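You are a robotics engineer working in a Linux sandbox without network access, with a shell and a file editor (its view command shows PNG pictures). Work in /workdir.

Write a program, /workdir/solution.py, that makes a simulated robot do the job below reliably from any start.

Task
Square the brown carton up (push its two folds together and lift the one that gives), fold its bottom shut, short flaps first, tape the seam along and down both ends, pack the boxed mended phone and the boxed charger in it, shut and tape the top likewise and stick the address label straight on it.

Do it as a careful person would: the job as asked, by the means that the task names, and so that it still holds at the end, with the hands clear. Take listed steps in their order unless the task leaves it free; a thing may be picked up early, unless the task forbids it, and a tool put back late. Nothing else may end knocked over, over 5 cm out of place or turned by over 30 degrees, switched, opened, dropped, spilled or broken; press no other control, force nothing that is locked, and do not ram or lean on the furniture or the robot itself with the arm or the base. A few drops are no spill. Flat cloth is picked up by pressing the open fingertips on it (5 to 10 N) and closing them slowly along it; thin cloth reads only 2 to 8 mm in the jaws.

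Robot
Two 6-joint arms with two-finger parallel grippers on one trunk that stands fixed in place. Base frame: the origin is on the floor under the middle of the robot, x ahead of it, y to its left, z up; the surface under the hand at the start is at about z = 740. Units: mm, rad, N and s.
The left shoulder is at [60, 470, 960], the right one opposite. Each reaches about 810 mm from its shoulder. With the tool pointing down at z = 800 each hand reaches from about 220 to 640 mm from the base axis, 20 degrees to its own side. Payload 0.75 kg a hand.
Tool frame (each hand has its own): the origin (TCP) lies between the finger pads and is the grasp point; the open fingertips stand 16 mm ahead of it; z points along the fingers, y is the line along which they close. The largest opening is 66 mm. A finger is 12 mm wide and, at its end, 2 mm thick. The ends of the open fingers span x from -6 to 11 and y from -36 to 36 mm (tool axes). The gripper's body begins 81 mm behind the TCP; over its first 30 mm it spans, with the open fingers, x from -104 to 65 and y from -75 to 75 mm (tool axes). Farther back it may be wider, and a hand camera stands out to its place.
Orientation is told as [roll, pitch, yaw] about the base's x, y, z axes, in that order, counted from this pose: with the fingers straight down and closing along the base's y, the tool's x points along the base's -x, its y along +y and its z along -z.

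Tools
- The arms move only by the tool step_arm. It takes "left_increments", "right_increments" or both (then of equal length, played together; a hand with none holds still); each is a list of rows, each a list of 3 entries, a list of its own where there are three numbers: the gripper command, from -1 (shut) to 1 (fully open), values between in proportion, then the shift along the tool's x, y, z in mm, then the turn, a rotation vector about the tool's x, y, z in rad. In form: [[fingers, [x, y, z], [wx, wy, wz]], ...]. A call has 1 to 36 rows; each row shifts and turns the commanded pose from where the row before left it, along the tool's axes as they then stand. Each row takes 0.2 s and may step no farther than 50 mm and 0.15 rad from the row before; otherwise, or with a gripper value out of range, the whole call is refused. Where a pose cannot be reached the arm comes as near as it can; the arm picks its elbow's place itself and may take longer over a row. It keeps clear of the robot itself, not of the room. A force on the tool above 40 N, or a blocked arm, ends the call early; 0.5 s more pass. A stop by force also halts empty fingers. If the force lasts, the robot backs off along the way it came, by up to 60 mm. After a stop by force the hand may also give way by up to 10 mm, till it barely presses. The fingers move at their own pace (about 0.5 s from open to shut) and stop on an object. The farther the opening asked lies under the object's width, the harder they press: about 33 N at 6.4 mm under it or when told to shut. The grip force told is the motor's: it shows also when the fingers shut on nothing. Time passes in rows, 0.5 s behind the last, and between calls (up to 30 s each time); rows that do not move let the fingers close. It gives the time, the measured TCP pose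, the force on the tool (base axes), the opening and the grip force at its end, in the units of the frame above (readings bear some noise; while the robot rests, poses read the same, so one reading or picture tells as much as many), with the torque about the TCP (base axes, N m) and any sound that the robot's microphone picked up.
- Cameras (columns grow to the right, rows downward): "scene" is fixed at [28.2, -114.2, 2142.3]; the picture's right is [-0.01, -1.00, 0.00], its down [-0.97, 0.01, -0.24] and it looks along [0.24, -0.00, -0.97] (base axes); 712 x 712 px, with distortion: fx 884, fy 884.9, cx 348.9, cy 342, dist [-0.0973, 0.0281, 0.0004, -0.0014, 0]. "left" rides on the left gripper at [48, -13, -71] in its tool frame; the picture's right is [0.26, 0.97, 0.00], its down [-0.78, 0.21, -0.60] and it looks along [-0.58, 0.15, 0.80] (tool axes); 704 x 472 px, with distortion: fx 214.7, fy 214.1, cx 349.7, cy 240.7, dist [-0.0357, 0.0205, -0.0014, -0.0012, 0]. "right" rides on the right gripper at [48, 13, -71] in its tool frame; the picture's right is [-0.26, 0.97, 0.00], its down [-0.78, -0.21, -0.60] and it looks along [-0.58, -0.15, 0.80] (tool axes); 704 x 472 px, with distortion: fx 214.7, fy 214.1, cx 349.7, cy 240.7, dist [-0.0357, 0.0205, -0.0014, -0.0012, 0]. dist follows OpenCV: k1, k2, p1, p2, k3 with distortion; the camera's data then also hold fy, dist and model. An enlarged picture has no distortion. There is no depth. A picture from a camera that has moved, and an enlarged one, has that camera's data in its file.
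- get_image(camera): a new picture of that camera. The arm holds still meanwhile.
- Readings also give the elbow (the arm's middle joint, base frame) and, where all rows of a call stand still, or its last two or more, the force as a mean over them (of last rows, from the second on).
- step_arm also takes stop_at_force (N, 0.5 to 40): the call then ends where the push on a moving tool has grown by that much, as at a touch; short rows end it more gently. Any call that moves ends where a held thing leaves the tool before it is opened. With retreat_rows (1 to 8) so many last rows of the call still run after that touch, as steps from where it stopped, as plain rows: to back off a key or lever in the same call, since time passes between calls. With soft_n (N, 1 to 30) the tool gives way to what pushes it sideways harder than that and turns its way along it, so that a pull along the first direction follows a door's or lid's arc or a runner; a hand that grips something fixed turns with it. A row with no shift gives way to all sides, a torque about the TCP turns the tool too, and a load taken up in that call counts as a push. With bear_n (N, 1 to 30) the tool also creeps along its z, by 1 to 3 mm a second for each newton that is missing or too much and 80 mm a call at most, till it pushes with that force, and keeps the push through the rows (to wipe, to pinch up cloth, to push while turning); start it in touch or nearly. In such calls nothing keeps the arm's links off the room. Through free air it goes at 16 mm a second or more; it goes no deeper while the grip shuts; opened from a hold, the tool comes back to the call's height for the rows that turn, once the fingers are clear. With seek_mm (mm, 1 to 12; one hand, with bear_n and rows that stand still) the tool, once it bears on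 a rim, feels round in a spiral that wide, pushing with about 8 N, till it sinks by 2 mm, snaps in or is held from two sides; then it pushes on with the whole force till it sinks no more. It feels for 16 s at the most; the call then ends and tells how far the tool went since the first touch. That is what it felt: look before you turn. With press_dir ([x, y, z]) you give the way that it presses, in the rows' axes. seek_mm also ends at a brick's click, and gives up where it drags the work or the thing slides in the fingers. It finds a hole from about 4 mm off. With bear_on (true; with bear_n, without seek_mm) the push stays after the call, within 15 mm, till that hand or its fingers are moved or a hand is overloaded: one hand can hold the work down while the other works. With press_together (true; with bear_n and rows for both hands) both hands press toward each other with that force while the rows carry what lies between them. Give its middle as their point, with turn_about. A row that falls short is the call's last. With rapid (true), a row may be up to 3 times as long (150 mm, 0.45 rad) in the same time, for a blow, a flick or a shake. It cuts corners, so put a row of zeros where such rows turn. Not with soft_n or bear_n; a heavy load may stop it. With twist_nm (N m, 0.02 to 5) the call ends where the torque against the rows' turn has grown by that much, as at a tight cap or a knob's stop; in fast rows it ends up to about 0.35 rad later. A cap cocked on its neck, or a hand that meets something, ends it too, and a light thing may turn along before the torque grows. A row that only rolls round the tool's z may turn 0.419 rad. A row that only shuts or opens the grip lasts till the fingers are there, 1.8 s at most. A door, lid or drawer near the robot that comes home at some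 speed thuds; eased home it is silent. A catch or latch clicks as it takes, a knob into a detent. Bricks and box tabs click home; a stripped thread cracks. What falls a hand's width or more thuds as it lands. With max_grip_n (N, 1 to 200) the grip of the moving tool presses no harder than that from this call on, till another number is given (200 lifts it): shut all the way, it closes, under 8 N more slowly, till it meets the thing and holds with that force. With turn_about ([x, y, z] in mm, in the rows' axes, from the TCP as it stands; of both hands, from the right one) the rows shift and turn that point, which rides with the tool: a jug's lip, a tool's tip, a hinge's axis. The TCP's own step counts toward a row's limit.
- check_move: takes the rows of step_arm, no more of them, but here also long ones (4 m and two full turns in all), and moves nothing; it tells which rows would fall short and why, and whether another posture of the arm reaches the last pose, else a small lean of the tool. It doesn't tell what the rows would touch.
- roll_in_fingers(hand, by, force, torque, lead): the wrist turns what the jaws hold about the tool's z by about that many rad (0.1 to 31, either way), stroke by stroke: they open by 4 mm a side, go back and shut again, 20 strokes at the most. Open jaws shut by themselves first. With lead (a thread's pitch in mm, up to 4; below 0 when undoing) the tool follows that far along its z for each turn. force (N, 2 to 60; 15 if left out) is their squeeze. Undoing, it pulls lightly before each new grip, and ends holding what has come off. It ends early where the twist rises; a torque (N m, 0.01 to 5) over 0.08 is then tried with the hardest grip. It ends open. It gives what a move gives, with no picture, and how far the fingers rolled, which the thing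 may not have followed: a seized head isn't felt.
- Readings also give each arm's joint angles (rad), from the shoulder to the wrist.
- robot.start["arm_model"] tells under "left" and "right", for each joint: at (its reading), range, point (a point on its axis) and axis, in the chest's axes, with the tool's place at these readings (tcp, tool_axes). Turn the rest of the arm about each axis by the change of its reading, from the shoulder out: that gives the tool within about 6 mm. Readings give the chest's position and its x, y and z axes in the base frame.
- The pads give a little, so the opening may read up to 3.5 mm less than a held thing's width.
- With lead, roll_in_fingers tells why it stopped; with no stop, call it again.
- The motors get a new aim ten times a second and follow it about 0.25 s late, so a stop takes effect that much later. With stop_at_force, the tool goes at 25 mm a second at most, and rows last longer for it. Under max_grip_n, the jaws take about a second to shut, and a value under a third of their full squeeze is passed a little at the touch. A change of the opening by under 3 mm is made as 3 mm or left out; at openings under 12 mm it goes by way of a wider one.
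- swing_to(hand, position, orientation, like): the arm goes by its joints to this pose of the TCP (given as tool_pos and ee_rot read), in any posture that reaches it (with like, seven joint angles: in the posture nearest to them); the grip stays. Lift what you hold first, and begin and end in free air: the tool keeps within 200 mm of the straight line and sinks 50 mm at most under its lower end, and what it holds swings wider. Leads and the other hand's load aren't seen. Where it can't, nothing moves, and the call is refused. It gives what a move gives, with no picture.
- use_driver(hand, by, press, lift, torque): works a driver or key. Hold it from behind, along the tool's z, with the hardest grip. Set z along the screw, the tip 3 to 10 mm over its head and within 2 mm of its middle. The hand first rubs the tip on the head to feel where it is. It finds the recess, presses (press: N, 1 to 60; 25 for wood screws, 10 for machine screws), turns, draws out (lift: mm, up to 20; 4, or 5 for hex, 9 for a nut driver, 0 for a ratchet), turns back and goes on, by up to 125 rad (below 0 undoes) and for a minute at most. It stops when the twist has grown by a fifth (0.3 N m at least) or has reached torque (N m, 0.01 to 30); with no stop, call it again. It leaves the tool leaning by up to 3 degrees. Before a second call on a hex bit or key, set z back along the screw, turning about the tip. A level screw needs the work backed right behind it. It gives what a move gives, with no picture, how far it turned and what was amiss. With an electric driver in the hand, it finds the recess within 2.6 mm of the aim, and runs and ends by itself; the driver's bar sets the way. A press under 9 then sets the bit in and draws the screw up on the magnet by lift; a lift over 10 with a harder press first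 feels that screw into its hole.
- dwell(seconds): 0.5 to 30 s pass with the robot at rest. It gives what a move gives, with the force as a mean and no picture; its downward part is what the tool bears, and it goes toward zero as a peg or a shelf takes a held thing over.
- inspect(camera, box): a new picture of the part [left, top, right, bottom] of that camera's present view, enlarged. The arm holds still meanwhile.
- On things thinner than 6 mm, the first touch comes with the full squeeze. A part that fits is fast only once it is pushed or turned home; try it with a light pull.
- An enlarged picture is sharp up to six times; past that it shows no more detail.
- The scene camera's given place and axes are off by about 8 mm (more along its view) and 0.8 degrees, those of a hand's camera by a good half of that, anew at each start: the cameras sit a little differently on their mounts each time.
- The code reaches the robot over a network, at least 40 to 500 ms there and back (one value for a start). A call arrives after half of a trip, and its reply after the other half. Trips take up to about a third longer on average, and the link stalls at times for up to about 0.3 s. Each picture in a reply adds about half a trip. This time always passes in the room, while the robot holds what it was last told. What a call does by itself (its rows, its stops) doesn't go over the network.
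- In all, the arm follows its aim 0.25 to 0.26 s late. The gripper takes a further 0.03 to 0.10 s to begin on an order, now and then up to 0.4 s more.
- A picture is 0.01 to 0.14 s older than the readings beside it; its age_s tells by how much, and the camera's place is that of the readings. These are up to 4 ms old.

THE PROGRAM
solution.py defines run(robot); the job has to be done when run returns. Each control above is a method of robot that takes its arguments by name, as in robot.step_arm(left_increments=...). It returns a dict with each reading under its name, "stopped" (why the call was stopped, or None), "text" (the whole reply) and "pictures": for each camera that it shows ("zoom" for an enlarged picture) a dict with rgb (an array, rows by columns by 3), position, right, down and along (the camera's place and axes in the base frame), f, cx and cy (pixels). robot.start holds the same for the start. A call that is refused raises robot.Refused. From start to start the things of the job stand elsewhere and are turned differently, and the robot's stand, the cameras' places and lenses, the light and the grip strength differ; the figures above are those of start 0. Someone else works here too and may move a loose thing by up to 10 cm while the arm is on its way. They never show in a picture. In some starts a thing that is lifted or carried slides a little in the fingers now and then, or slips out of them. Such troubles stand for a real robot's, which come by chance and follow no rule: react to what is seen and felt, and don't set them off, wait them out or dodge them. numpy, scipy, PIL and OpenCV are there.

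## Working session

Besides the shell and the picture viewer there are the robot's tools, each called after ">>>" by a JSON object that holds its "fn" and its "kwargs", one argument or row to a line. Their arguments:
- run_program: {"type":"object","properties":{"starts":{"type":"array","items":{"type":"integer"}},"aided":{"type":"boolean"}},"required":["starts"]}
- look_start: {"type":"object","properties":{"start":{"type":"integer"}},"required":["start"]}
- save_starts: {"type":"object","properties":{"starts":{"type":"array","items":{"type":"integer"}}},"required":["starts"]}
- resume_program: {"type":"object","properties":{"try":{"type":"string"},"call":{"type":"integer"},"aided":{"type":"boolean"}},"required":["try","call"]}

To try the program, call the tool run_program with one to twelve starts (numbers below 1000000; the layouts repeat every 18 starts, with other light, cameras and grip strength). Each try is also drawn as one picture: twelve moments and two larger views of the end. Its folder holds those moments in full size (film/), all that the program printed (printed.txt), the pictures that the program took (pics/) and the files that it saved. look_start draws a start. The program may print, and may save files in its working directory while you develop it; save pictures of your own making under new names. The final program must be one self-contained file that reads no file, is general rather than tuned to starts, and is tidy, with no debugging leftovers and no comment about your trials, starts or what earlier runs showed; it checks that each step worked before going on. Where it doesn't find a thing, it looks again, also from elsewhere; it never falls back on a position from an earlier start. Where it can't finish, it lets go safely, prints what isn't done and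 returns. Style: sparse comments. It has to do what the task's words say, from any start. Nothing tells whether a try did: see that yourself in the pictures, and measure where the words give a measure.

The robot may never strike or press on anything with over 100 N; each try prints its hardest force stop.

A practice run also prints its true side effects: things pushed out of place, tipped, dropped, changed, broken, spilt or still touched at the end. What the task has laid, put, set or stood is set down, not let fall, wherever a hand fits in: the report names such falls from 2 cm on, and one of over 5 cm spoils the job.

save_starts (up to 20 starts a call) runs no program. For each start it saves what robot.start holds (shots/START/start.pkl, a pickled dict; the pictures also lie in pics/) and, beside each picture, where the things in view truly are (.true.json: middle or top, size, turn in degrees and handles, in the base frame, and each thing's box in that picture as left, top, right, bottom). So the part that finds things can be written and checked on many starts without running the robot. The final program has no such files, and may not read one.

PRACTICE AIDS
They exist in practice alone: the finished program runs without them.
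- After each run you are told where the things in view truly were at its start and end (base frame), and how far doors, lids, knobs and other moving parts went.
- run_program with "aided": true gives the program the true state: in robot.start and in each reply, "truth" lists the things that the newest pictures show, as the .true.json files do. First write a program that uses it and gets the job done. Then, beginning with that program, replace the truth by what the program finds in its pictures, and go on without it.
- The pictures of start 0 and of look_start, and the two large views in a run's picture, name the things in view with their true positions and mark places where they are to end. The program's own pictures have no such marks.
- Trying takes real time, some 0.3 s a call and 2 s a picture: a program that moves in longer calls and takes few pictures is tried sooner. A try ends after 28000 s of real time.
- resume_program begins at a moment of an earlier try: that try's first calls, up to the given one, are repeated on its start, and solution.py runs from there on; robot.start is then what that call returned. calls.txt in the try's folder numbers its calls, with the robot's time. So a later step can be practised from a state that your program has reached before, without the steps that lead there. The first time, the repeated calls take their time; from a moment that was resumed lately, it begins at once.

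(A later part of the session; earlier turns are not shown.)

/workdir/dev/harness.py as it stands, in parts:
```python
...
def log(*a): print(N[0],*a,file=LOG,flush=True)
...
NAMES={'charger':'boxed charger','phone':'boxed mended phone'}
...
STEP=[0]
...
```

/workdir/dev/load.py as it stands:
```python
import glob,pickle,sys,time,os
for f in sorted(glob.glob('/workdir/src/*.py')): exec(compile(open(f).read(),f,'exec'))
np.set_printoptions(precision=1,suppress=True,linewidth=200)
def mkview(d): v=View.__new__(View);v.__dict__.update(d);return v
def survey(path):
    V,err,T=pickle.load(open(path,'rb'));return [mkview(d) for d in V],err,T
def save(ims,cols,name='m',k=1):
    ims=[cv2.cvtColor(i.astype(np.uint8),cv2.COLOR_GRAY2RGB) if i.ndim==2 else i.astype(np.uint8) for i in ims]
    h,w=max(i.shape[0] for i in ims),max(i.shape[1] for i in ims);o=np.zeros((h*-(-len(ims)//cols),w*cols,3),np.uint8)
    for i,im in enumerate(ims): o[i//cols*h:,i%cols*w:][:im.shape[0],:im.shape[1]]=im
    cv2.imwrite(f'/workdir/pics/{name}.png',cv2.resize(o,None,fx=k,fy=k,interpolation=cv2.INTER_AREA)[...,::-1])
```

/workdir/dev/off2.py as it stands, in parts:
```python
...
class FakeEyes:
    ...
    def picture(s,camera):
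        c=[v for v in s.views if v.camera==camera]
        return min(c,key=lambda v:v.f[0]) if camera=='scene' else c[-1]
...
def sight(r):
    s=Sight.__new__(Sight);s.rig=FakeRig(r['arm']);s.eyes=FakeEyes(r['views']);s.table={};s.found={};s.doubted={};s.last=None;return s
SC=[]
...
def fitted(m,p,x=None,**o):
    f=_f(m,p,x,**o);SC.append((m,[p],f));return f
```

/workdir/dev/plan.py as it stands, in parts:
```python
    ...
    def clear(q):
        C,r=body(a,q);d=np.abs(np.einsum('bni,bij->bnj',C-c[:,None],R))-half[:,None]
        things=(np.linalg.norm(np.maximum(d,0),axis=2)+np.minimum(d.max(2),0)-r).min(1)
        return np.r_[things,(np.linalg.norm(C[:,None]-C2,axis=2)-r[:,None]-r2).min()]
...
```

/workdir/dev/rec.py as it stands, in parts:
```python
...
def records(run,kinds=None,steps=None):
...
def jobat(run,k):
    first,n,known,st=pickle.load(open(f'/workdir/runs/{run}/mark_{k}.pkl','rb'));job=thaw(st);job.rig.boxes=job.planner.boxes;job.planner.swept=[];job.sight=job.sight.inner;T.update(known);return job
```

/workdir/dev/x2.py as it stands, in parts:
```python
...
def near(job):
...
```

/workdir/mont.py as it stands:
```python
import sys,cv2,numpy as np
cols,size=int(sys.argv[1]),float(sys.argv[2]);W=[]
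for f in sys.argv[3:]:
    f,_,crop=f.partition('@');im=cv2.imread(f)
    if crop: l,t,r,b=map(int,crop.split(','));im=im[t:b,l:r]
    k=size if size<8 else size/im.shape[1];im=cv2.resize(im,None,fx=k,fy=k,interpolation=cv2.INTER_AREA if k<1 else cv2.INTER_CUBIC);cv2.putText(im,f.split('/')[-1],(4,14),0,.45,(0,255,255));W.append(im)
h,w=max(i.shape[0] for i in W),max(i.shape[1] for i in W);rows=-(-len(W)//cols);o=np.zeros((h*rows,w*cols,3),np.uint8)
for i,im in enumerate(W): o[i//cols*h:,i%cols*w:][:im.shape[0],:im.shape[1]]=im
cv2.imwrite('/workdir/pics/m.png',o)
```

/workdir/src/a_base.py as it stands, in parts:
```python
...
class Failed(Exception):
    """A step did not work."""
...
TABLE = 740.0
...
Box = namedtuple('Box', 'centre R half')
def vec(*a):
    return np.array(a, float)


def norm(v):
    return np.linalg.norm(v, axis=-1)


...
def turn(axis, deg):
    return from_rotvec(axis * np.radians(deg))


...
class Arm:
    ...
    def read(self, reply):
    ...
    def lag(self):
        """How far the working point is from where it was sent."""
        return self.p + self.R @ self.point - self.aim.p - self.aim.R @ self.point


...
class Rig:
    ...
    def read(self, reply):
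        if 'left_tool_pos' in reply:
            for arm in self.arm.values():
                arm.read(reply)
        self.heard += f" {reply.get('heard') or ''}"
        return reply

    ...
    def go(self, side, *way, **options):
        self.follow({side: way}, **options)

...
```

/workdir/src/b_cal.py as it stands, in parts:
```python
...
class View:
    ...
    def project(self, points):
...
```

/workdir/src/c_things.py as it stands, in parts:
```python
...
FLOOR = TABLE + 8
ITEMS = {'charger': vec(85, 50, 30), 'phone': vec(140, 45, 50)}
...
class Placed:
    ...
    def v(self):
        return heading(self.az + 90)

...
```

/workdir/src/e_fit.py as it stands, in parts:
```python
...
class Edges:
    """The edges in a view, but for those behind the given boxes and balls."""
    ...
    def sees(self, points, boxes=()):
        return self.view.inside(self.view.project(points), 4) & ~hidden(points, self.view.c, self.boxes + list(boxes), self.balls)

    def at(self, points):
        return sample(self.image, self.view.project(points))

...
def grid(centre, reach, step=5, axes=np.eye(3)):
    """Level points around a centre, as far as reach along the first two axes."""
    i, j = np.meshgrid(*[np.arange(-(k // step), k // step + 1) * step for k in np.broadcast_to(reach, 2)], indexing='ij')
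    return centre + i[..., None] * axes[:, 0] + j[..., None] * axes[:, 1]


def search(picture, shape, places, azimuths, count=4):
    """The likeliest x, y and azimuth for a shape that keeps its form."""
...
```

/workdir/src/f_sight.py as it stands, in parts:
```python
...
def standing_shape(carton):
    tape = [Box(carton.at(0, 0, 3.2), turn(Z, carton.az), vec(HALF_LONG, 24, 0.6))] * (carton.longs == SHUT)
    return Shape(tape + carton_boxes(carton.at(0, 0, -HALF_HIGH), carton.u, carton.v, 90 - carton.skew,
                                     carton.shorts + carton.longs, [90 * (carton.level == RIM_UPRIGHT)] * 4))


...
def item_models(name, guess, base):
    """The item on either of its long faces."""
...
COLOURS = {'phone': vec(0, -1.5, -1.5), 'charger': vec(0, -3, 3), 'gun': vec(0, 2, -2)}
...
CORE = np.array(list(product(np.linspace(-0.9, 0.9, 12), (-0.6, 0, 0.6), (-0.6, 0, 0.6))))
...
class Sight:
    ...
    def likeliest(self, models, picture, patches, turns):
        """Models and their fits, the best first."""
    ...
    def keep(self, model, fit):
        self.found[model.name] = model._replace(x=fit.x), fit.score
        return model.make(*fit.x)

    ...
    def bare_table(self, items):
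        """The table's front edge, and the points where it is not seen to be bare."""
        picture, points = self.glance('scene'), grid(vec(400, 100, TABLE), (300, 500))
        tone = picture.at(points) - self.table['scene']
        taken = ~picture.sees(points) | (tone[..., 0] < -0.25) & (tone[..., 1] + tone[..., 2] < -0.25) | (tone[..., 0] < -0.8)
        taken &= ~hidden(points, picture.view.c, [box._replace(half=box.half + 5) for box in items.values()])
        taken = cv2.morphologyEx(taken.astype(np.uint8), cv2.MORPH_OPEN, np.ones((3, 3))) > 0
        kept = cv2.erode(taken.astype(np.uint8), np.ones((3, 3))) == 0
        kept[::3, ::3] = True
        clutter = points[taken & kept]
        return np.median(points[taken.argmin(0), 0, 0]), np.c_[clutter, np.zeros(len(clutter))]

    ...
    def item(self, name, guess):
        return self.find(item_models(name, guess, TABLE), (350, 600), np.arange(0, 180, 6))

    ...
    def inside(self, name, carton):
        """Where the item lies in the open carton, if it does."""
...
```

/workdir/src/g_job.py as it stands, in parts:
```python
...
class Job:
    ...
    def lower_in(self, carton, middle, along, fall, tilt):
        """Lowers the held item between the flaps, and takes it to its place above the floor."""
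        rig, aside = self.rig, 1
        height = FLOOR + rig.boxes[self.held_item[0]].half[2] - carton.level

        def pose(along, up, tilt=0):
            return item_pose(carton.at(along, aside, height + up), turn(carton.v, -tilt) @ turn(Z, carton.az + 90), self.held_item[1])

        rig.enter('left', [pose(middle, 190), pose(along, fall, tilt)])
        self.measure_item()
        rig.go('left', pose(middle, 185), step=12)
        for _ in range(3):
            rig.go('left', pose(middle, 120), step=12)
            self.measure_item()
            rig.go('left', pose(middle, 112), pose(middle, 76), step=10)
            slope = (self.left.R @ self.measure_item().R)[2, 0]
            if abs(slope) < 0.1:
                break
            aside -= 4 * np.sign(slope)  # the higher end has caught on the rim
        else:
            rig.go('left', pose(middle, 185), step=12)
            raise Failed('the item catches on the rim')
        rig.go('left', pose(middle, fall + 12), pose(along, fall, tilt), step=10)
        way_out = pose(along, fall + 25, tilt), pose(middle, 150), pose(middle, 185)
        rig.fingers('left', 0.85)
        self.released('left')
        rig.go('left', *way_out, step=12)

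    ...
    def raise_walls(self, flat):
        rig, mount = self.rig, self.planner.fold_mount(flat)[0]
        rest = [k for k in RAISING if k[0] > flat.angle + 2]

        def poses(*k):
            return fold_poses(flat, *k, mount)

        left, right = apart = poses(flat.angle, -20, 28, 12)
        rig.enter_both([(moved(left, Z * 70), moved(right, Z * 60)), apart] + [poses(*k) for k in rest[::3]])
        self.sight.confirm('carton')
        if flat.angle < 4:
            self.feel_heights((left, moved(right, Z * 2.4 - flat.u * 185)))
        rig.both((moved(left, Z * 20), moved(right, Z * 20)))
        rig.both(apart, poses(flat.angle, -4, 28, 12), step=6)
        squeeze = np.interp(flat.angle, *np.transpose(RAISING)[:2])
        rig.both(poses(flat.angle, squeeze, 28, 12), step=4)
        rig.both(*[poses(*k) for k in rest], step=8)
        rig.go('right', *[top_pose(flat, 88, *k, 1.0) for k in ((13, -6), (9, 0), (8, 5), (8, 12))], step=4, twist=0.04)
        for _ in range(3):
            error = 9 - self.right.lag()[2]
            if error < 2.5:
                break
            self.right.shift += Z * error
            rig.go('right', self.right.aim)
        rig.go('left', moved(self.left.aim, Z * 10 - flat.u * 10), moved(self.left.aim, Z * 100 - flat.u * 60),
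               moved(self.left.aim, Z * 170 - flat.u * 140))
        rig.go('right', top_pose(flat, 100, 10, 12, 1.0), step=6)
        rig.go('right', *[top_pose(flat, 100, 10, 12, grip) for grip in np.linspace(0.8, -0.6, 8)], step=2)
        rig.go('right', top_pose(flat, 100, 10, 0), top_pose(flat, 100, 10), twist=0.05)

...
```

```bash
cd /workdir/dev && cat rec.py; cat > t5.py <<'E'
import sys
exec(open('off2.py').read())
import glob
for run in sorted(glob.glob('../runs/09[015]_*')):
    name=run.split('/')[-1]
    recs=list(records(name))
    for i,r in enumerate(recs):
        if r['kind']=='confirm' and len(r['views'])>1 and r['args'][0] in ITEMS:
            nm=r['args'][0];item=[q for q in recs[:i] if q['kind'] in('item','inside') and q['args'][0]==nm and q['result'] is not None][-1]['result']
            s=sight(r);v=r['views'][-1];s.table['scene']=None
            m=item_models(nm,item,item.centre[2]-item.half[2])[0]
            pic=Edges(v);f=fitted(m,pic)
            t=[q['truth'][NAMES[nm]] for q in recs[:i+1] if NAMES[nm] in q['truth']][-1]
            a=r['arm']['left']
            print(name,v.n,nm,'hand-scene',np.round(f.x-vec(*m.x),1),'sc',round(f.score,2),'scene-true',np.round(item.centre[:2]-t['centre'][:2]),'R z',np.round(a.R[:,2],2),'y',np.round(a.R[:,1],2))
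            if name=='095_start20':
                cv2.imwrite(f'../pics/h{v.n}.png',v.rgb[...,::-1])
    SC.clear()
E
python3 t5.py
```

```text
exec(open('/workdir/dev/load.py').read())
OFFLINE=True;_k=(Rig.call,Rig.play,Eyes.view,run)
exec(open('/workdir/dev/harness.py').read())
Rig.call,Rig.play,Eyes.view,run=_k
def records(run,kinds=None,steps=None):
    d=glob.glob(f'/workdir/runs/{run}')[0];out=[]
    import json
    files=[(int(os.path.basename(f).split('_')[0]),f[:-4]+'png',json.load(open(f))) for f in glob.glob(d+'/pics/*.json') if 'true' not in f];files.sort(key=lambda k:k[0]);last=[0]
    def find(v):
        c=[(n,f) for n,f,j in files if n>last[0] and norm(vec(*j['position'])-v.told[0])<.06 and abs(j['f']-v.f[0])<.06 and abs(j['cx']-.5-v.middle[0])<.06 and abs(j['cy']-.5-v.middle[1])<.06]
        last[0]=c[0][0];return c[0][1]
    for i,f in enumerate(pickle.load(open(d+'/record.pkl','rb'))):
        r=thaw(f);r['i']=i;r['run']=os.path.basename(d)
        for v in r['views']: v.path=find(v)
        if kinds and f[0]['kind'] not in kinds or steps is not None and f[0]['step'] not in steps: continue
        for v in r['views']: v.rgb=cv2.imread(v.path)[...,::-1].copy()
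        out.append(r)
    return out
RUNS=['064_start1','064_start7']+[f'065_start{k}' for k in (0,2,4,5,6,8,10)]
def draw(pic,shape,k=1,col=(0,255,255),im=None,length=12):
    if im is None: im=cv2.resize(pic.view.rgb,None,fx=k,fy=k,interpolation=cv2.INTER_CUBIC)
    i,t=pic.pieces(shape,length)
    for p in pic.view.project(on_lines(segments(shape),i,t[:,2:7:4])): cv2.line(im,*[tuple(((q+.5)*k*16-8).astype(int)) for q in p],col,1,cv2.LINE_AA,4)
    return im
def model(c):
    if isinstance(c,Lying): return lying_shape,list(c),(6,6,2,4)
    return (lambda *x:standing_shape(c.level,*x)),[c.x,c.y,c.az,c.skew,*c.shorts,*c.longs],(6,6,2,2,6,6,6,6)
def jobat(run,k):
    first,n,known,st=pickle.load(open(f'/workdir/runs/{run}/mark_{k}.pkl','rb'));job=thaw(st);job.rig.boxes=job.planner.boxes;job.planner.swept=[];job.sight=job.sight.inner;T.update(known);return job
091_start19 56 charger hand-scene [-0.6 -0.4  0.1] sc 0.72 scene-true [0. 0.] R z [ 0.2 -0.  -1. ] y [0.1 1.  0. ]
091_start19 70 charger hand-scene [-0.4 -0.8 -0.1] sc 0.69 scene-true [ 0. -0.] R z [ 0.2 -0.  -1. ] y [0.1 1.  0. ]
091_start26 75 charger hand-scene [-0.7 -0.9 -0. ] sc 0.44 scene-true [-3. -1.] R z [ 0.2 -0.1 -1. ] y [0.5 0.9 0. ]
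091_start6 75 charger hand-scene [-0.8 -0.4  0. ] sc 0.7 scene-true [-1. -1.] R z [ 0.2  0.  -1. ] y [-0.  1.  0.]
091_start6 446 charger hand-scene [-1.3 -0.6  0. ] sc 0.57 scene-true [-1.  0.] R z [ 0.2  0.  -1. ] y [-0.  1.  0.]
091_start8 75 charger hand-scene [-0.6 -0.6 -0. ] sc 0.45 scene-true [-4. -2.] R z [ 0.2 -0.1 -1. ] y [0.5 0.9 0. ]
095_start20 72 charger hand-scene [ 0.6  0.6 -0.3] sc 0.54 scene-true [-0. -2.] R z [ 0.2  0.2 -1. ] y [-1.  -0.2 -0.2]
095_start20 96 charger hand-scene [ 0.7  0.8 -0. ] sc 0.59 scene-true [-0. -1.] R z [ 0.2  0.2 -1. ] y [-1.  -0.1 -0.2]
095_start22 56 charger hand-scene [ 1.   1.2 -0.3] sc 0.61 scene-true [2. 2.] R z [ 0.   0.2 -1. ] y [-1.  0. -0.]
095_start22 383 charger hand-scene [ 1.1 -1.3 -0.6] sc 0.37 scene-true [1. 1.] R z [ 0.2 -0.  -1. ] y [-0.  1. -0.]
095_start23 56 charger hand-scene [-0.2  0.1 -0.1] sc 0.74 scene-true [ 4. -1.] R z [ 0.  -0.2 -1. ] y [ 1.   0.2 -0. ]
095_start23 70 charger hand-scene [-0.1  0.4 -0.1] sc 0.63 scene-true [ 5. -1.] R z [ 0.  -0.2 -1. ] y [ 1.   0.2 -0. ]
095_start25 55 phone hand-scene [-0.4  1.  -0.2] sc 0.79 scene-true [-0.  2.] R z [ 0.   0.2 -1. ] y [-1.   0.2 -0. ]
095_start25 73 charger hand-scene [-0.8  0.9  0. ] sc 0.7 scene-true [0. 4.] R z [ 0.2  0.2 -1. ] y [-1.   0.1 -0.2]
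095_start27 72 charger hand-scene [ 1.8 -0.9  0. ] sc 0.41 scene-true [-6.  2.] R z [ 0.1  0.1 -1. ] y [-0.7  0.7  0. ]
095_start27 398 charger hand-scene [-0.6 -0.4  0. ] sc 0.46 scene-true [-5.  1.] R z [ 0.1 -0.2 -1. ] y [ 0.9  0.5 -0. ]
095_start28 75 charger hand-scene [ 0.  -0.4 -0.1] sc 0.74 scene-true [ 6. -2.] R z [ 0.2 -0.  -1. ] y [0.1 1.  0. ]
095_start28 91 charger hand-scene [ 0.  -0.2  0.2] sc 0.74 scene-true [ 6. -2.] R z [ 0.2 -0.  -1. ] y [0.2 1.  0. ]
```

```bash
cd /workdir && grep "STEP 2" -A62 runs/095_start25/log.txt | cut -c1-200 | sed 's/stopped in row.*limit/STOP/'
```

```text
87 ==== STEP 2 square the carton up
88 SEE carton L(363,-163,-84) th4.0 sc0.82 err[1 2 0] true th2.0 0.5s
89 step 1 t155 l[216 571 1138] e[0 -0 -1] F[1 -0 2] Ty0.09 g0.0  
90 step 31 t162 l[350 -77 818] e[-1 -1 -2] F[-2 6 1] Ty0.08 g0.0  
92 step 1 t164 r[224 -569 1140] e[-1 1 -3] F[0 0 1] Ty0.05 g0.0  
93 step 13 t167 r[383 -336 828] e[1 0 3] F[2 -0 2] Ty0.17 g0.0  
95 SEE confirm carton[85] 0.1s
96 step 6 t171 l[351 -76 766] e[-1 -1 3] F[-3 5 10] Ty0.10 g0.0 r[379 -337 770] e[-3 -1 2] F[-3 -4 25] Ty0.35 g0.0  
97 step 7 t173 l[359 -37 766] e[-3 -6 4] F[2 -9 7] Ty0.11 g0.0 r[364 -295 771] e[-1 -2 3] F[-2 -2 3] Ty0.17 g0.0  
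98 step 6 t175 l[363 -32 819] e[1 0 -1] F[-2 0 -2] Ty-0.05 g0.0 r[366 -292 824] e[1 1 -1] F[1 -0 -4] Ty-0.17 g0.0  
99 step 28 t181 l[215 573 1142] e[-0 2 2] F[3 2 3] Ty-0.12 g0.0  
101 step 14 t186 r[224 -569 1143] e[-1 0 1] F[2 0 -3] Ty-0.10 g0.0  
103 SEE carton L(367,-125,-88) th4.1 sc0.82 err[1 2 -0] true th2.0 0.5s
104 step 26 t193 l[363 3 824] e[0 1 -0] F[-3 5 1] Ty0.03 g0.0  
106 step 1 t196 r[224 -569 1142] e[-1 1 -1] F[-0 -0 -0] Ty-0.13 g65.9  
107 step 12 t199 r[376 -373 838] e[-0 -3 -1] F[1 1 2] Ty0.16 g65.9  
109 SEE confirm carton[84] 0.1s
110 step 2 t201 l[363 3 773] e[-1 0 -1] F[0 0 3] Ty0.10 g0.0 r[374 -370 799] e[-1 -0 1] F[2 -2 3] Ty0.15 g65.9  
111 step 6 t203 l[366 -3 759] e[2 1 4] F[-6 12 7] Ty-0.05 g0.0 r[375 -360 777] e[-1 0 -1] F[-3 -2 3] Ty0.15 g65.9  
112 step 5 t205 l[368 -14 759] e[4 2 4] F[-6 13 10] Ty-0.06 g0.0 r[375 -341 778] e[0 -1 -1] F[-3 -2 3] Ty0.18 g65.9  
113 step 30 t212 l[363 -6 756] e[-0 -2 5] F[-2 2 7] Ty-0.05 g0.0 r[371 -210 910] e[1 0 -1] F[-4 -4 -2] Ty-0.15 g65.9  
114 step 13 t215 r[370 -202 912] e[0 -0 0] F[-4 -4 -0] Ty-0.07 g65.9  
115 step 1 t216 r[370 -203 912] e[-0 -0 0] F[1 1 3] Ty0.16 g65.9  
116 step 1 t217 r[371 -202 912] e[1 0 -0] F[1 1 2] Ty0.17 g65.9  
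117 step 1 t218 r[370 -201 912] e[0 1 -0] F[1 2 2] Ty0.15 g65.9  
118 step 9 t220 l[360 136 923] e[2 -0 2] F[4 -3 -2] Ty-0.08 g0.0  
119 step 6 t222 r[370 -169 907] e[1 2 -1] F[-4 -6 -0] Ty-0.12 g65.9  
120 step 16 t226 r[367 -146 902] e[-1 -0 -0] F[-4 -6 0] Ty-0.10 g13.0  
121 step 12 t229 r[369 -155 902] e[1 -1 -1] F[6 4 -2] Ty0.17 g13.0  
122 step 19 t234 r[367 -82 868] e[1 -1 -1] F[-4 -4 2] Ty0.16 g13.0  
123 dwel 0 t260 l[359 139 926] e[0 2 5] F[2 -1 -1] Ty0.02 g0.0 r[368 -79 868] e[2 2 -2] F[-1 -1 1] Ty0.08 g13.0  
124 step 16 t264 r[367 -154 908] e[-1 -0 -1] F[4 4 -2] Ty-0.18 g13.0  
125 step 9 t266 r[369 -186 927] e[-1 -1 -2] F[4 4 -2] Ty-0.16 g13.0  
126 step 2 t267 r[372 -185 988] e[3 -0 -1] F[-1 -0 -4] Ty-0.12 g13.0  
127 step 16 t271 l[218 571 1142] e[2 -0 3] F[2 1 -1] Ty-0.15 g0.0  
129 step 16 t276 r[225 -569 1168] e[1 1 -1] F[2 -1 4] Ty-0.12 g13.0  
133 SEE carton L(367,-137,-88) th4.2 sc0.83 err[1 2 0] true th2.0 6.9s
133 FAILED the carton is not square square_up:2041<step:2517
134 SEE carton L(367,-137,-88) th4.1 sc0.82 err[1 2 0] true th2.0 0.5s
135 step 29 t292 l[360 -48 819] e[-1 0 -2] F[-4 5 2] Ty0.07 g0.0  
137 step 1 t294 r[224 -569 1168] e[-1 1 -2] F[-0 1 -1] Ty0.06 g0.0  
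138 step 14 t298 r[375 -312 828] e[1 -2 1] F[3 0 3] Ty0.13 g0.0  
140 SEE confirm carton[86] 0.1s
141 step 6 t301 l[361 -49 773] e[-0 -1 -48] F[-0 1 4] Ty0.02 g0.0 r[379 -304 796] e[5 6 -30] F[-7 2 22] Ty0.16 g8.4  STOP at 55 N (the 
141 FAILED STOP at 55 N (the readings are from after the stop); the commanded pose is now the measured one check:332<play:360<play:2407
143 step 8 t304 l[360 -49 853] e[-1 0 -0] F[0 2 -4] Ty-0.11 g0.0  
145 step 8 t308 r[380 -305 875] e[1 -1 -1] F[-1 -2 -5] Ty-0.14 g0.0  
146 step 29 t314 l[215 571 1142] e[-1 -0 2] F[3 1 3] Ty-0.11 g0.0  
148 step 14 t319 r[223 -570 1170] e[-2 -0 1] F[0 -0 -3] Ty-0.15 g0.0  
150 SEE carton L(372,-133,-88) th4.1 sc0.83 err[1 2 0] true th2.0 0.5s
151 step 29 t327 l[366 -47 820] e[1 -1 -0] F[-4 6 2] Ty0.04 g0.0  
153 step 15 t332 r[379 -310 826] e[-0 -3 -0] F[1 1 2] Ty0.16 g0.0  
155 SEE confirm carton[86] 0.1s
156 step 6 t335 l[367 -47 772] e[2 -2 -48] F[1 -2 0] Ty-0.04 g0.0 r[382 -305 795] e[3 1 -31] F[-3 -0 5] Ty-0.12 g0.0  STOP at 51 N (the
156 FAILED STOP at 51 N (the readings are from after the stop); the commanded pose is now the measured one check:332<play:360<play:2407
158 step 8 t338 l[366 -47 849] e[-2 0 -3] F[1 0 -4] Ty-0.07 g0.0  
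160 step 8 t342 r[383 -307 876] e[0 -1 1] F[-0 -1 -4] Ty-0.15 g0.0  
161 step 29 t348 l[217 572 1142] e[2 1 2] F[4 1 3] Ty-0.14 g0.0  
163 step 14 t353 r[224 -568 1168] e[-1 1 -1] F[0 -0 -3] Ty-0.15 g0.0  
165 SEE carton L(376,-131,-88) th4.0 sc0.83 err[1 2 0] true th2.0 0.6s
166 step 29 t361 l[368 -44 823] e[-2 -1 3] F[-4 5 2] Ty-0.03 g0.0  
168 step 15 t366 r[381 -305 826] e[-2 -1 0] F[1 0 2] Ty0.16 g0.0  
170 SEE confirm carton[85] 0.1s
```

```bash
cd /workdir/dev && cat > t6.py <<'E'
exec(open('rec.py').read())
import re
for run in sorted(glob.glob('../runs/09[15]_*')):
    name=run.split('/')[-1];txt=open(run+'/log.txt').read()
    try: a,b=jobat(name,2),jobat(name,3)
    except Exception: continue
    e=np.array([[float(x) for x in m.split()] for m in re.findall(r'roller err\[(.*?)\]',txt)])
    s2=re.search(r'STEP 2.*?STEP 3',txt,re.S).group(0)
    m=re.search(r'step 13 .*? e\[(.*?)\].*\n((?:\d+ step 1 .*\n)*)',s2)
    lags=[m.group(1).split()[2]]+[x.split()[2] for x in re.findall(r' e\[(.*?)\]',m.group(2))] if m else None
    print(name,'th',re.findall(r'th(\S+) sc',s2)[:3],'shift l',np.round([a.left.shift[2],b.left.shift[2]],1),'r',np.round([a.right.shift[2],b.right.shift[2]],1),'lags',lags,'roller err',np.round(np.median(e,0)))
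E
python3 t6.py
```

```text
091_start18 th ['3.2', '3.3', '38.4'] shift l [ 1.8 -6.4] r [-1.9 -1.8] lags ['8'] roller err [8. 0. 0.]
091_start19 th ['2.3', '2.6', '90.0'] shift l [ 1.4 -1.7] r [-1.3  0.7] lags ['10'] roller err [-2.  0.  2.]
091_start24 th ['3.2', '2.6', '88.7'] shift l [1.7 0.2] r [-1.8  1. ] lags ['-2'] roller err [-3. -3.  1.]
091_start26 th ['0.4', '0.7', '92.2'] shift l [0.4 3.4] r [-0.2  3.8] lags ['5', '9'] roller err nan
091_start6 th ['1.9', '2.7', '93.0'] shift l [3.2 0.5] r [-3.4  0.9] lags ['1'] roller err [-3. -3.  3.]
091_start8 th ['-0.3', '-0.5', '92.5'] shift l [0.9 3. ] r [-0.8  3.5] lags ['3', '8'] roller err [-3. -2. -1.]
095_start21 th ['2.5', '3.1', '93.0'] shift l [1.7 1.3] r [-1.7  3.5] lags ['-0'] roller err [4. 0. 1.]
095_start22 th ['2.0', '1.5', '89.8'] shift l [-0.2 -3.2] r [ 0.3 -0.8] lags ['-0'] roller err [ 2.  1. -3.]
095_start23 th ['3.0', '3.2', '91.4'] shift l [ 0.  -2.7] r [-0.   2.3] lags ['1'] roller err [ 3. -3.  3.]
095_start27 th ['1.0', '0.9', '90.8'] shift l [-0.   0.8] r [0.6 2.6] lags ['1'] roller err [-1.  3. -1.]
095_start28 th ['1.3', '1.5', '92.2'] shift l [ 3.1 -0.2] r [-3.6 -4.3] lags ['0'] roller err [ 3. -3. -2.]
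095_start29 th ['2.1', '2.3', '89.9'] shift l [-0.1 -1. ] r [0.1 1.1] lags ['9'] roller err [5. 5. 1.]
numpy/_core/fromnumeric.py:3860: RuntimeWarning: Mean of empty slice.
  return _methods._mean(a, axis=axis, dtype=dtype,
numpy/_core/_methods.py:144: RuntimeWarning: invalid value encountered in scalar divide
  ret = ret.dtype.type(ret / rcount)
```

```bash
cd /workdir/dev && cat > t6.py <<'E'
import re,glob
for run in sorted(glob.glob('../runs/0[89]*_*')):
    name=run.split('/')[-1];txt=open(run+'/log.txt').read()
    s2=re.search(r'STEP 2.*?(STEP 3|\Z)',txt,re.S)
    if not s2: continue
    for m in re.finditer(r'step (?:2\d|3\d) t\d+ l\[.*? r\[.*\n((?:\d+ step \d+ t\d+ r\[.*\n)+)\d+ step \d+ t\d+ l.*\n((?:\d+ step \d+ t\d+ r\[.*\n)+)',s2.group(0)):
        print(name,[[x.split()[2] for x in re.findall(r' e\[(.*?)\]',m.group(k))] for k in (1,2)].__repr__().replace("'",''),end=' | ')
E
python3 t6.py
```

```text
081_start1 [[10], [10, 11, 11, 3]] | 081_start13 [[8], [9, 10, 10, 6]] | 081_start14 [[12], [13, 14, 14, 8]] | 081_start15 [[7], [8, 8, 8, 3]] | 081_start7 [[11], [11, 12, 12, 3]] | Traceback (most recent call last):
  File "/workdir/dev/t6.py", line 3, in <module>
    name=run.split('/')[-1];txt=open(run+'/log.txt').read()
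                                ~~~~^^^^^^^^^^^^^^^^
FileNotFoundError: [Errno 2] No such file or directory: '../runs/083_start9/log.txt'
```

```bash
cd /workdir/dev && sed -i "s#runs/0\[89\]\*_\*'#runs/0[89]*_*/log.txt'#; s#name=run.split('/')\[-1\];txt=open(run+'/log.txt')#name=run.split('/')[-2];txt=open(run)#" t6.py && python3 t6.py | sed 's/_start/./g'
```

```text
081.1 [[10], [10, 11, 11, 3]] | 081.13 [[8], [9, 10, 10, 6]] | 081.14 [[12], [13, 14, 14, 8]] | 081.15 [[7], [8, 8, 8, 3]] | 081.7 [[11], [11, 12, 12, 3]] | 084.12 [[6], [7, 8, 8, 2]] | 084.14 [[13], [14, 15, 16, 9]] | 084.15 [[7], [8, 8, 8, 4]] | 084.16 [[11], [9, 9, 9, 5]] | 084.2 [[8], [10, 10, 10, 4]] | 084.4 [[7], [8, 9, 9, 5]] | 087.0 [[11], [12, 13, 13, 5]] | 087.10 [[12], [12, 13, 13, 5]] | 087.17 [[10], [11, 11, 11, 4]] | 087.3 [[7], [8, 9, 9, 7]] | 087.5 [[9], [10, 10, 11, 3]] | 087.8 [[1], [0, 1, -0, 1]] | 087.8 [[2], [-0, 1, -0, 1]] | 091.18 [[12, 9], [-1, 1, 2, 1]] | 091.19 [[10], [10, 11, 12, 3]] | 091.24 [[10], [10, 11, 11, 4]] | 091.26 [[5, 9], [9, 10, 10, 4]] | 091.6 [[10], [11, 12, 12, 5]] | 091.8 [[3, 8], [9, 9, 9, 4]] | 095.21 [[11], [12, 12, 13, 6]] | 095.22 [[7], [8, 9, 9, 5]] | 095.23 [[12], [12, 13, 14, 7]] | 095.25 [[0, 0, -0, -0], [-1, -0, -1, -1]] | 095.27 [[6, 9], [9, 10, 10, 4]] | 095.28 [[7], [8, 9, 9, 5]] | 095.29 [[9], [11, 10, 11, 3]] | 
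```

```bash
cd /workdir && python3 - <<'E'
import sys
sys.path.insert(0,'dev'); from sub import sub
sub("""        for _ in range(3):
            error = 9 - self.right.lag()[2]
            if error < 2.5:
                break
            self.right.shift += Z * error
            rig.go('right', self.right.aim)
""","""        error = 9 - self.right.lag()[2]
        if error > 2.5:
            self.right.shift += Z * error
            rig.go('right', self.right.aim)
            if self.right.lag()[2] < 3.5:
                self.right.shift -= Z * error
                raise Failed('the walls did not rise')
""")
E
grep "STEP 12" -A42 runs/095_start27/log.txt | cut -c1-170; cd dev; cat > t7.py <<'E'
exec(open('off2.py').read())
rs=records('095_start27',kinds=('carton','inside'),steps=(12,))
ims=[]
for r in rs:
    if r['kind']=='carton': v=r['views'][-1]
    else: print(r['result'] and r['result'].centre,r['truth'].get('boxed charger',{}).get('centre'));ims.append(v.path)
print(ims)
import subprocess;subprocess.run(['python3','mont.py','2','0.8']+ims[:2],cwd='/workdir')
E
python3 t7.py
```

```text
391 ==== STEP 12 pack the charger
392 SEE carton S(338,2,90) z842 s[1 0] l[-18 -17] k-2.4 sc0.68 err[-4 2 0] true k-2.5 0.8s
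392 SEE inside None 0.0s
393 SEE item charger [463 179 755] sc0.62 err[-5 1 0 -0] 0.0s
394 step 1 t760 l[217 571 1135] e[-1 -0 -1] F[-1 -2 -0] Ty-0.07 g65.7  
395 step 21 t765 l[466 171 840] e[0 -2 1] F[-5 3 1] Ty0.07 g65.7  
398 SEE confirm charger[39 46] 0.1s
398 FAILED the charger may have been moved confirm:1682<g:2494<pick:1851<pack:1944<<lambda>:1773<step:2517
399 step 8 t768 l[467 172 921] e[1 -1 1] F[1 0 -3] Ty-0.06 g65.7  
400 step 20 t773 l[217 570 1137] e[-0 -1 1] F[3 0 2] Ty-0.15 g65.7  
402 SEE carton S(338,2,-90) z842 s[-0 1] l[-17 -18] k-2.4 sc0.67 err[-4 2 0] true k-2.5 0.8s
402 SEE inside None 0.0s
403 SEE item charger [463 179 755] sc0.61 err[-5 1 0 -0] 0.0s
404 step 21 t779 l[466 172 840] e[0 -1 1] F[-5 3 1] Ty0.07 g65.7  
405 SEE confirm charger[] 0.0s
406 step 6 t782 l[464 173 769] e[-2 -0 -1] F[1 -1 2] Ty0.13 g65.7  
407 step 1 t783 l[465 173 768] e[-1 0 -2] F[-0 0 6] Ty0.24 g48.2  
408 step 3 t785 l[466 174 799] e[-0 1 -0] F[1 -0 -4] Ty-0.09 g48.2  
409 step 5 t786 l[486 199 959] e[1 1 -0] F[1 -1 -4] Ty-0.04 g48.2  
410 step 12 t789 l[391 -75 1172] e[-0 -1 1] F[2 -3 -1] Ty0.08 g48.2  
411 step 10 t792 l[345 19 968] e[-1 -1 0] F[-3 6 -3] Ty-0.10 g48.2  
413 SEE held_item [-1 -0 1] [1 -0 0] sc0.79 0.3s
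414 step 1 t794 l[344 19 960] e[-1 -1 -4] F[0 -2 1] Ty-0.02 g48.2  
415 step 6 t796 l[345 20 897] e[-0 0 -2] F[0 -1 1] Ty0.07 g48.2  
416 SEE held_item [-0 0 -1] [-1 -0 -0] sc0.79 0.3s
417 step 5 t798 l[346 21 853] e[0 1 -1] F[0 -1 1] Ty0.08 g48.2  
418 SEE held_item [-0 -0 -0] [0 -1 -0] sc0.82 0.3s
419 step 12 t801 l[345 -35 789] e[-0 -0 -0] F[-3 6 0] Ty-0.02 g48.2  
420 step 1 t802 l[344 -37 791] e[-1 -3 1] F[-3 7 2] Ty-0.05 g61.4  
421 step 17 t806 l[346 21 964] e[0 0 1] F[-1 -0 -3] Ty-0.09 g61.4  
422 step 26 t812 l[218 570 1137] e[1 -1 1] F[1 0 2] Ty-0.08 g61.4  
424 SEE carton S(338,2,-90) z842 s[0 1] l[-17 -18] k-2.3 sc0.67 err[-4 2 0] true k-2.5 0.8s
424 SEE inside None 0.0s
424 FAILED the charger is not in its place in the carton pack:1952<<lambda>:1773<step:2517
425 SEE carton S(338,2,-90) z842 s[0 1] l[-17 -18] k-2.2 sc0.67 err[-4 2 0] true k-2.5 0.8s
425 SEE inside None 0.0s
429 step 1 t816 l[217 571 1135] e[-1 -0 -1] F[0 -2 -0] Ty-0.08 g66.0  
430 step 16 t820 l[409 218 1003] e[1 -0 1] F[-4 3 -2] Ty0.08 g66.0  
434 step 2 t823 l[376 265 1009] e[0 -0 0] F[4 -2 0] Ty-0.10 g66.0  
438 step 5 t827 l[342 94 994] e[-1 -1 1] F[-3 4 -1] Ty0.04 g66.0  
442 step 21 t833 l[217 571 1136] e[-1 0 -0] F[4 1 3] Ty-0.08 g66.0  
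444 step 1 t834 r[222 -573 1139] e[-1 1 -2] F[-0 2 1] Ty0.02 g65.7  
445 step 14 t838 r[373 -250 1008] e[-0 -1 -0] F[-4 -3 -1] Ty0.09 g65.7  
None [468.0, 178.0, 755.0]
None [468.0, 178.0, 755.0]
None [342.0, -40.0, 762.0]
None [342.0, -40.0, 762.0]
None [342.0, -40.0, 762.0]
['/workdir/runs/095_start27/pics/435_zoom.png', '/workdir/runs/095_start27/pics/446_zoom.png', '/workdir/runs/095_start27/pics/469_zoom.png', '/workdir/runs/095_start27/pics/470_zoom.png', '/workdir/runs/095_start27/pics/501_zoom.png']
```

View /workdir/pics/m.png

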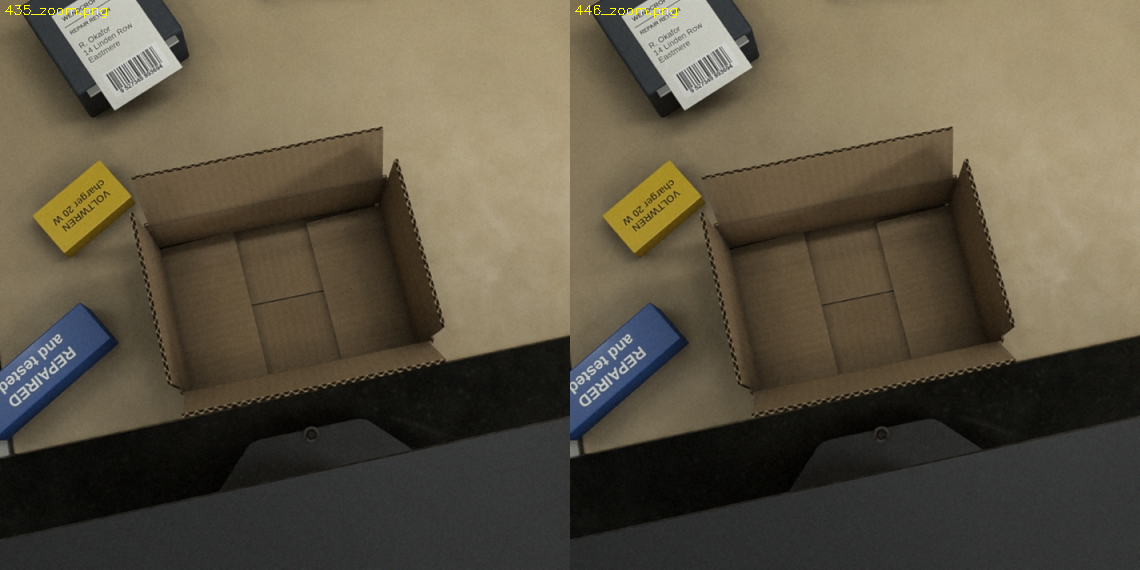

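```bash
cd /workdir/dev && sed -n 1,45p ../src/e_fit.py | grep -n "class Edges" -A32; cat > t7.py <<'E'
exec(open('off2.py').read())
np.set_printoptions(precision=2,suppress=True)
for run in sorted(glob.glob('../runs/09[15]_*')):
    name=run.split('/')[-1]
    rs=records(name,kinds=('carton','inside'),steps=(12,13));done=set()
    for r in rs:
        if r['kind']=='carton': v=r['views'][-1];continue
        nm,carton=r['args'];t=r['truth'].get(NAMES[nm])
        if not t or norm(vec(*t['centre'][:2])-carton[:2])>100 or nm in done: continue
        done.add(nm)
        pic=Edges(v,standing_shape(carton).boxes)
        pts=grid(vec(carton.x,carton.y,FLOOR+ITEMS[nm][2]),(105,70),4,turn(Z,carton.az));pts=pts[pic.sees(pts)];tone=pic.at(pts)
        d=(pts-t['centre'])@turn(Z,t['yaw']);on=(abs(d[:,0])<ITEMS[nm][0]/2-10)&(abs(d[:,1])<15)
        c=(tone-np.median(tone,0))@COLOURS[nm]
        print(name,nm,'card',np.median(tone[~on],0),'item',np.median(tone[on],0),'c item',np.percentile(c[on],[20,50,80]),'c card 90',np.percentile(c[(abs(d[:,0])>ITEMS[nm][0]/2+12)|(abs(d[:,1])>38)],[90,99]),'rgb',v.rgb[tuple(v.project(pts[on].mean(0))[::-1].astype(int))])
E
python3 t7.py
```

```text
091_start18 charger card [4.14 0.39 0.33] item [4.62 0.37 0.82] c item [1.19 1.49 1.85] c card 90 [0.1  0.22] rgb [133 109  42]
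091_start18 phone card [3.97 0.37 0.32] item [ 4.55 -0.14 -0.21] c item [1.18 1.54 2.08] c card 90 [0.07 0.23] rgb [51 62 82]
091_start19 charger card [4.44 0.29 0.26] item [5.09 0.19 0.43] c item [0.6  0.79 1.02] c card 90 [0.03 0.09] rgb [195 173 107]
091_start19 phone card [4.25 0.27 0.25] item [ 5.22 -0.13 -0.17] c item [0.96 1.2  1.53] c card 90 [0.04 0.1 ] rgb [179 190 214]
091_start24 charger card [4.38 0.29 0.27] item [4.95 0.27 0.83] c item [1.19 1.73 1.86] c card 90 [0.03 0.08] rgb [186 161  77]
091_start24 phone card [4.25 0.28 0.25] item [ 4.71 -0.4  -0.42] c item [1.47 2.01 2.21] c card 90 [0.05 0.13] rgb [255 255 255]
091_start6 charger card [4.25 0.39 0.34] item [5.1  0.22 0.3 ] c item [0.22 0.36 0.62] c card 90 [0.11 0.22] rgb [188 161 112]
091_start6 phone card [4.09 0.37 0.33] item [ 5.12 -0.01 -0.05] c item [1.01 1.1  1.6 ] c card 90 [0.16 0.57] rgb [119 124 141]
091_start8 charger card [4.31 0.36 0.4 ] item [4.74 0.36 1.13] c item [1.81 2.13 2.51] c card 90 [0.07 0.17] rgb [175 146  62]
091_start8 phone card [4.16 0.35 0.38] item [ 4.52 -0.35 -0.3 ] c item [1.43 2.05 2.59] c card 90 [0.07 0.16] rgb [166 170 170]
095_start22 charger card [4.36 0.34 0.26] item [5.12 0.19 0.27] c item [0.27 0.46 0.75] c card 90 [0.06 0.14] rgb [189 168 120]
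095_start22 phone card [4.21 0.31 0.25] item [ 5.13 -0.08 -0.15] c item [1.02 1.17 1.89] c card 90 [0.09 0.51] rgb [110 122 154]
095_start23 charger card [4.37 0.36 0.35] item [4.88 0.32 0.78] c item [1.13 1.36 1.6 ] c card 90 [0.09 0.2 ] rgb [173 142  62]
095_start23 phone card [4.23 0.34 0.34] item [ 4.8  -0.15 -0.19] c item [1.19 1.51 2.  ] c card 90 [0.05 0.14] rgb [ 89  97 117]
095_start27 charger card [4.3  0.3  0.31] item [5.3  0.09 0.18] c item [0.14 0.23 0.38] c card 90 [0.11 0.24] rgb [236 228 204]
095_start29 charger card [4.31 0.45 0.35] item [4.88 0.39 0.72] c item [1.01 1.24 1.53] c card 90 [0.05 0.12] rgb [105  86  49]
095_start29 phone card [4.14 0.43 0.34] item [ 4.79 -0.07 -0.2 ] c item [1.23 1.53 2.35] c card 90 [0.05 0.12] rgb [ 75  85 116]
```

```bash
cd /workdir && python3 - <<'E'
import sys
sys.path.insert(0,'dev'); from sub import sub
sub("""        tone = picture.at(points)
        points = points[(tone - np.median(tone, 0)) @ COLOURS[name] > 0.7]
        if len(points) * 16 < 0.3 * ITEMS[name][:2].prod():
            return None
        models = item_models(name, Box(points.mean(0), np.eye(3), ITEMS[name] / 2), FLOOR)
        return self.keep(*self.likeliest(models, picture, lambda _: [points], np.arange(0, 180, 6))[0])
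""","""        card = np.median(picture.at(points), 0)

        def stands_out(points):  # by its colour or its glare
            tone = picture.at(points) - card
            return (tone @ COLOURS[name] > 0.7) | (tone[:, 0] > 0.5)

        points = points[stands_out(points)]
        if len(points) * 16 < 0.3 * ITEMS[name][:2].prod():
            return None
        models = item_models(name, Box(points.mean(0), np.eye(3), ITEMS[name] / 2), FLOOR)
        item = self.keep(*self.likeliest(models, picture, lambda _: [points], np.arange(0, 180, 6))[0])
        core = item.centre + CORE * item.half @ item.R.T
        self.share = stands_out(core[picture.sees(core)]).mean()
        return item
""")
E
cd dev; cat > t7.py <<'E'
exec(open('off2.py').read())
np.set_printoptions(precision=2,suppress=True)
for run in sorted(glob.glob('../runs/09[15]_*')+glob.glob('../runs/08[47]_*')):
    name=run.split('/')[-1]
    rs=records(name,kinds=('carton','inside'),steps=(12,13));done=set();out=[]
    for r in rs:
        if r['kind']=='carton': v=r['views'][-1];continue
        nm,carton=r['args'];t=r['truth'].get(NAMES[nm])
        there=bool(t and norm(vec(*t['centre'][:2])-carton[:2])<100)
        if (nm,there) in done: continue
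        done.add((nm,there))
        s=sight(r);s.near=Edges(v);s.table['scene']=np.median(s.near.at(grid(vec(520,-130,TABLE),(30,100),10).reshape(-1,3)),0);it=s.inside(nm,carton)
        out.append(f"{nm[0]}{int(there)}:"+('-' if it is None else f"{s.share:.2f}"+(f" sc{s.found[nm][1]:.2f} e{norm(it.centre-t['centre']):.0f}" if there else '')))
        SC.clear()
    if out: print(name,*out)
E
python3 t7.py
```

```text
084_start12 p0:0.46 p1:1.00 sc0.41 e80
084_start14 p0:0.66 p1:0.99 sc0.38 e6
084_start15 p0:0.51 p1:0.98 sc0.38 e40
084_start16 p0:0.64 p1:1.00 sc0.45 e3
084_start2 p0:0.60 p1:1.00 sc0.37 e2
084_start4 p0:0.58 p1:1.00 sc0.48 e2
087_start0 c0:- c1:1.00 sc0.57 e9 p0:0.64 p1:1.00 sc0.44 e8
087_start10 c0:- c1:1.00 sc0.58 e5 p0:0.62 p1:1.00 sc0.42 e7
087_start17 c0:- c1:0.98 sc0.73 e2 p0:- p1:1.00 sc0.58 e10
087_start3 c0:- c1:1.00 sc0.32 e3 p0:0.58 p1:1.00 sc0.42 e3
087_start5 c0:- c1:1.00 sc0.69 e3 p0:- p1:1.00 sc0.72 e5
091_start18 c0:- c1:0.99 sc0.66 e7 p0:- p1:1.00 sc0.41 e6
091_start19 c0:- c1:1.00 sc0.47 e1 p0:0.67 p1:1.00 sc0.37 e2
091_start24 c0:- c1:1.00 sc0.69 e3 p0:0.57 p1:1.00 sc0.52 e5
091_start6 c0:- c1:1.00 sc0.21 e2 p0:0.67 p1:1.00 sc0.36 e4
091_start8 c0:- c1:0.99 sc0.65 e5 p0:- p1:1.00 sc0.51 e7
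095_start22 c0:- c1:1.00 sc0.32 e2 p0:0.69 p1:1.00 sc0.48 e7
095_start23 c0:- c1:1.00 sc0.52 e4 p0:- p1:1.00 sc0.49 e5
095_start27 c0:- c1:1.00 sc0.12 e5
095_start29 c0:- c1:0.99 sc0.62 e6 p0:0.56 p1:1.00 sc0.66 e4
```

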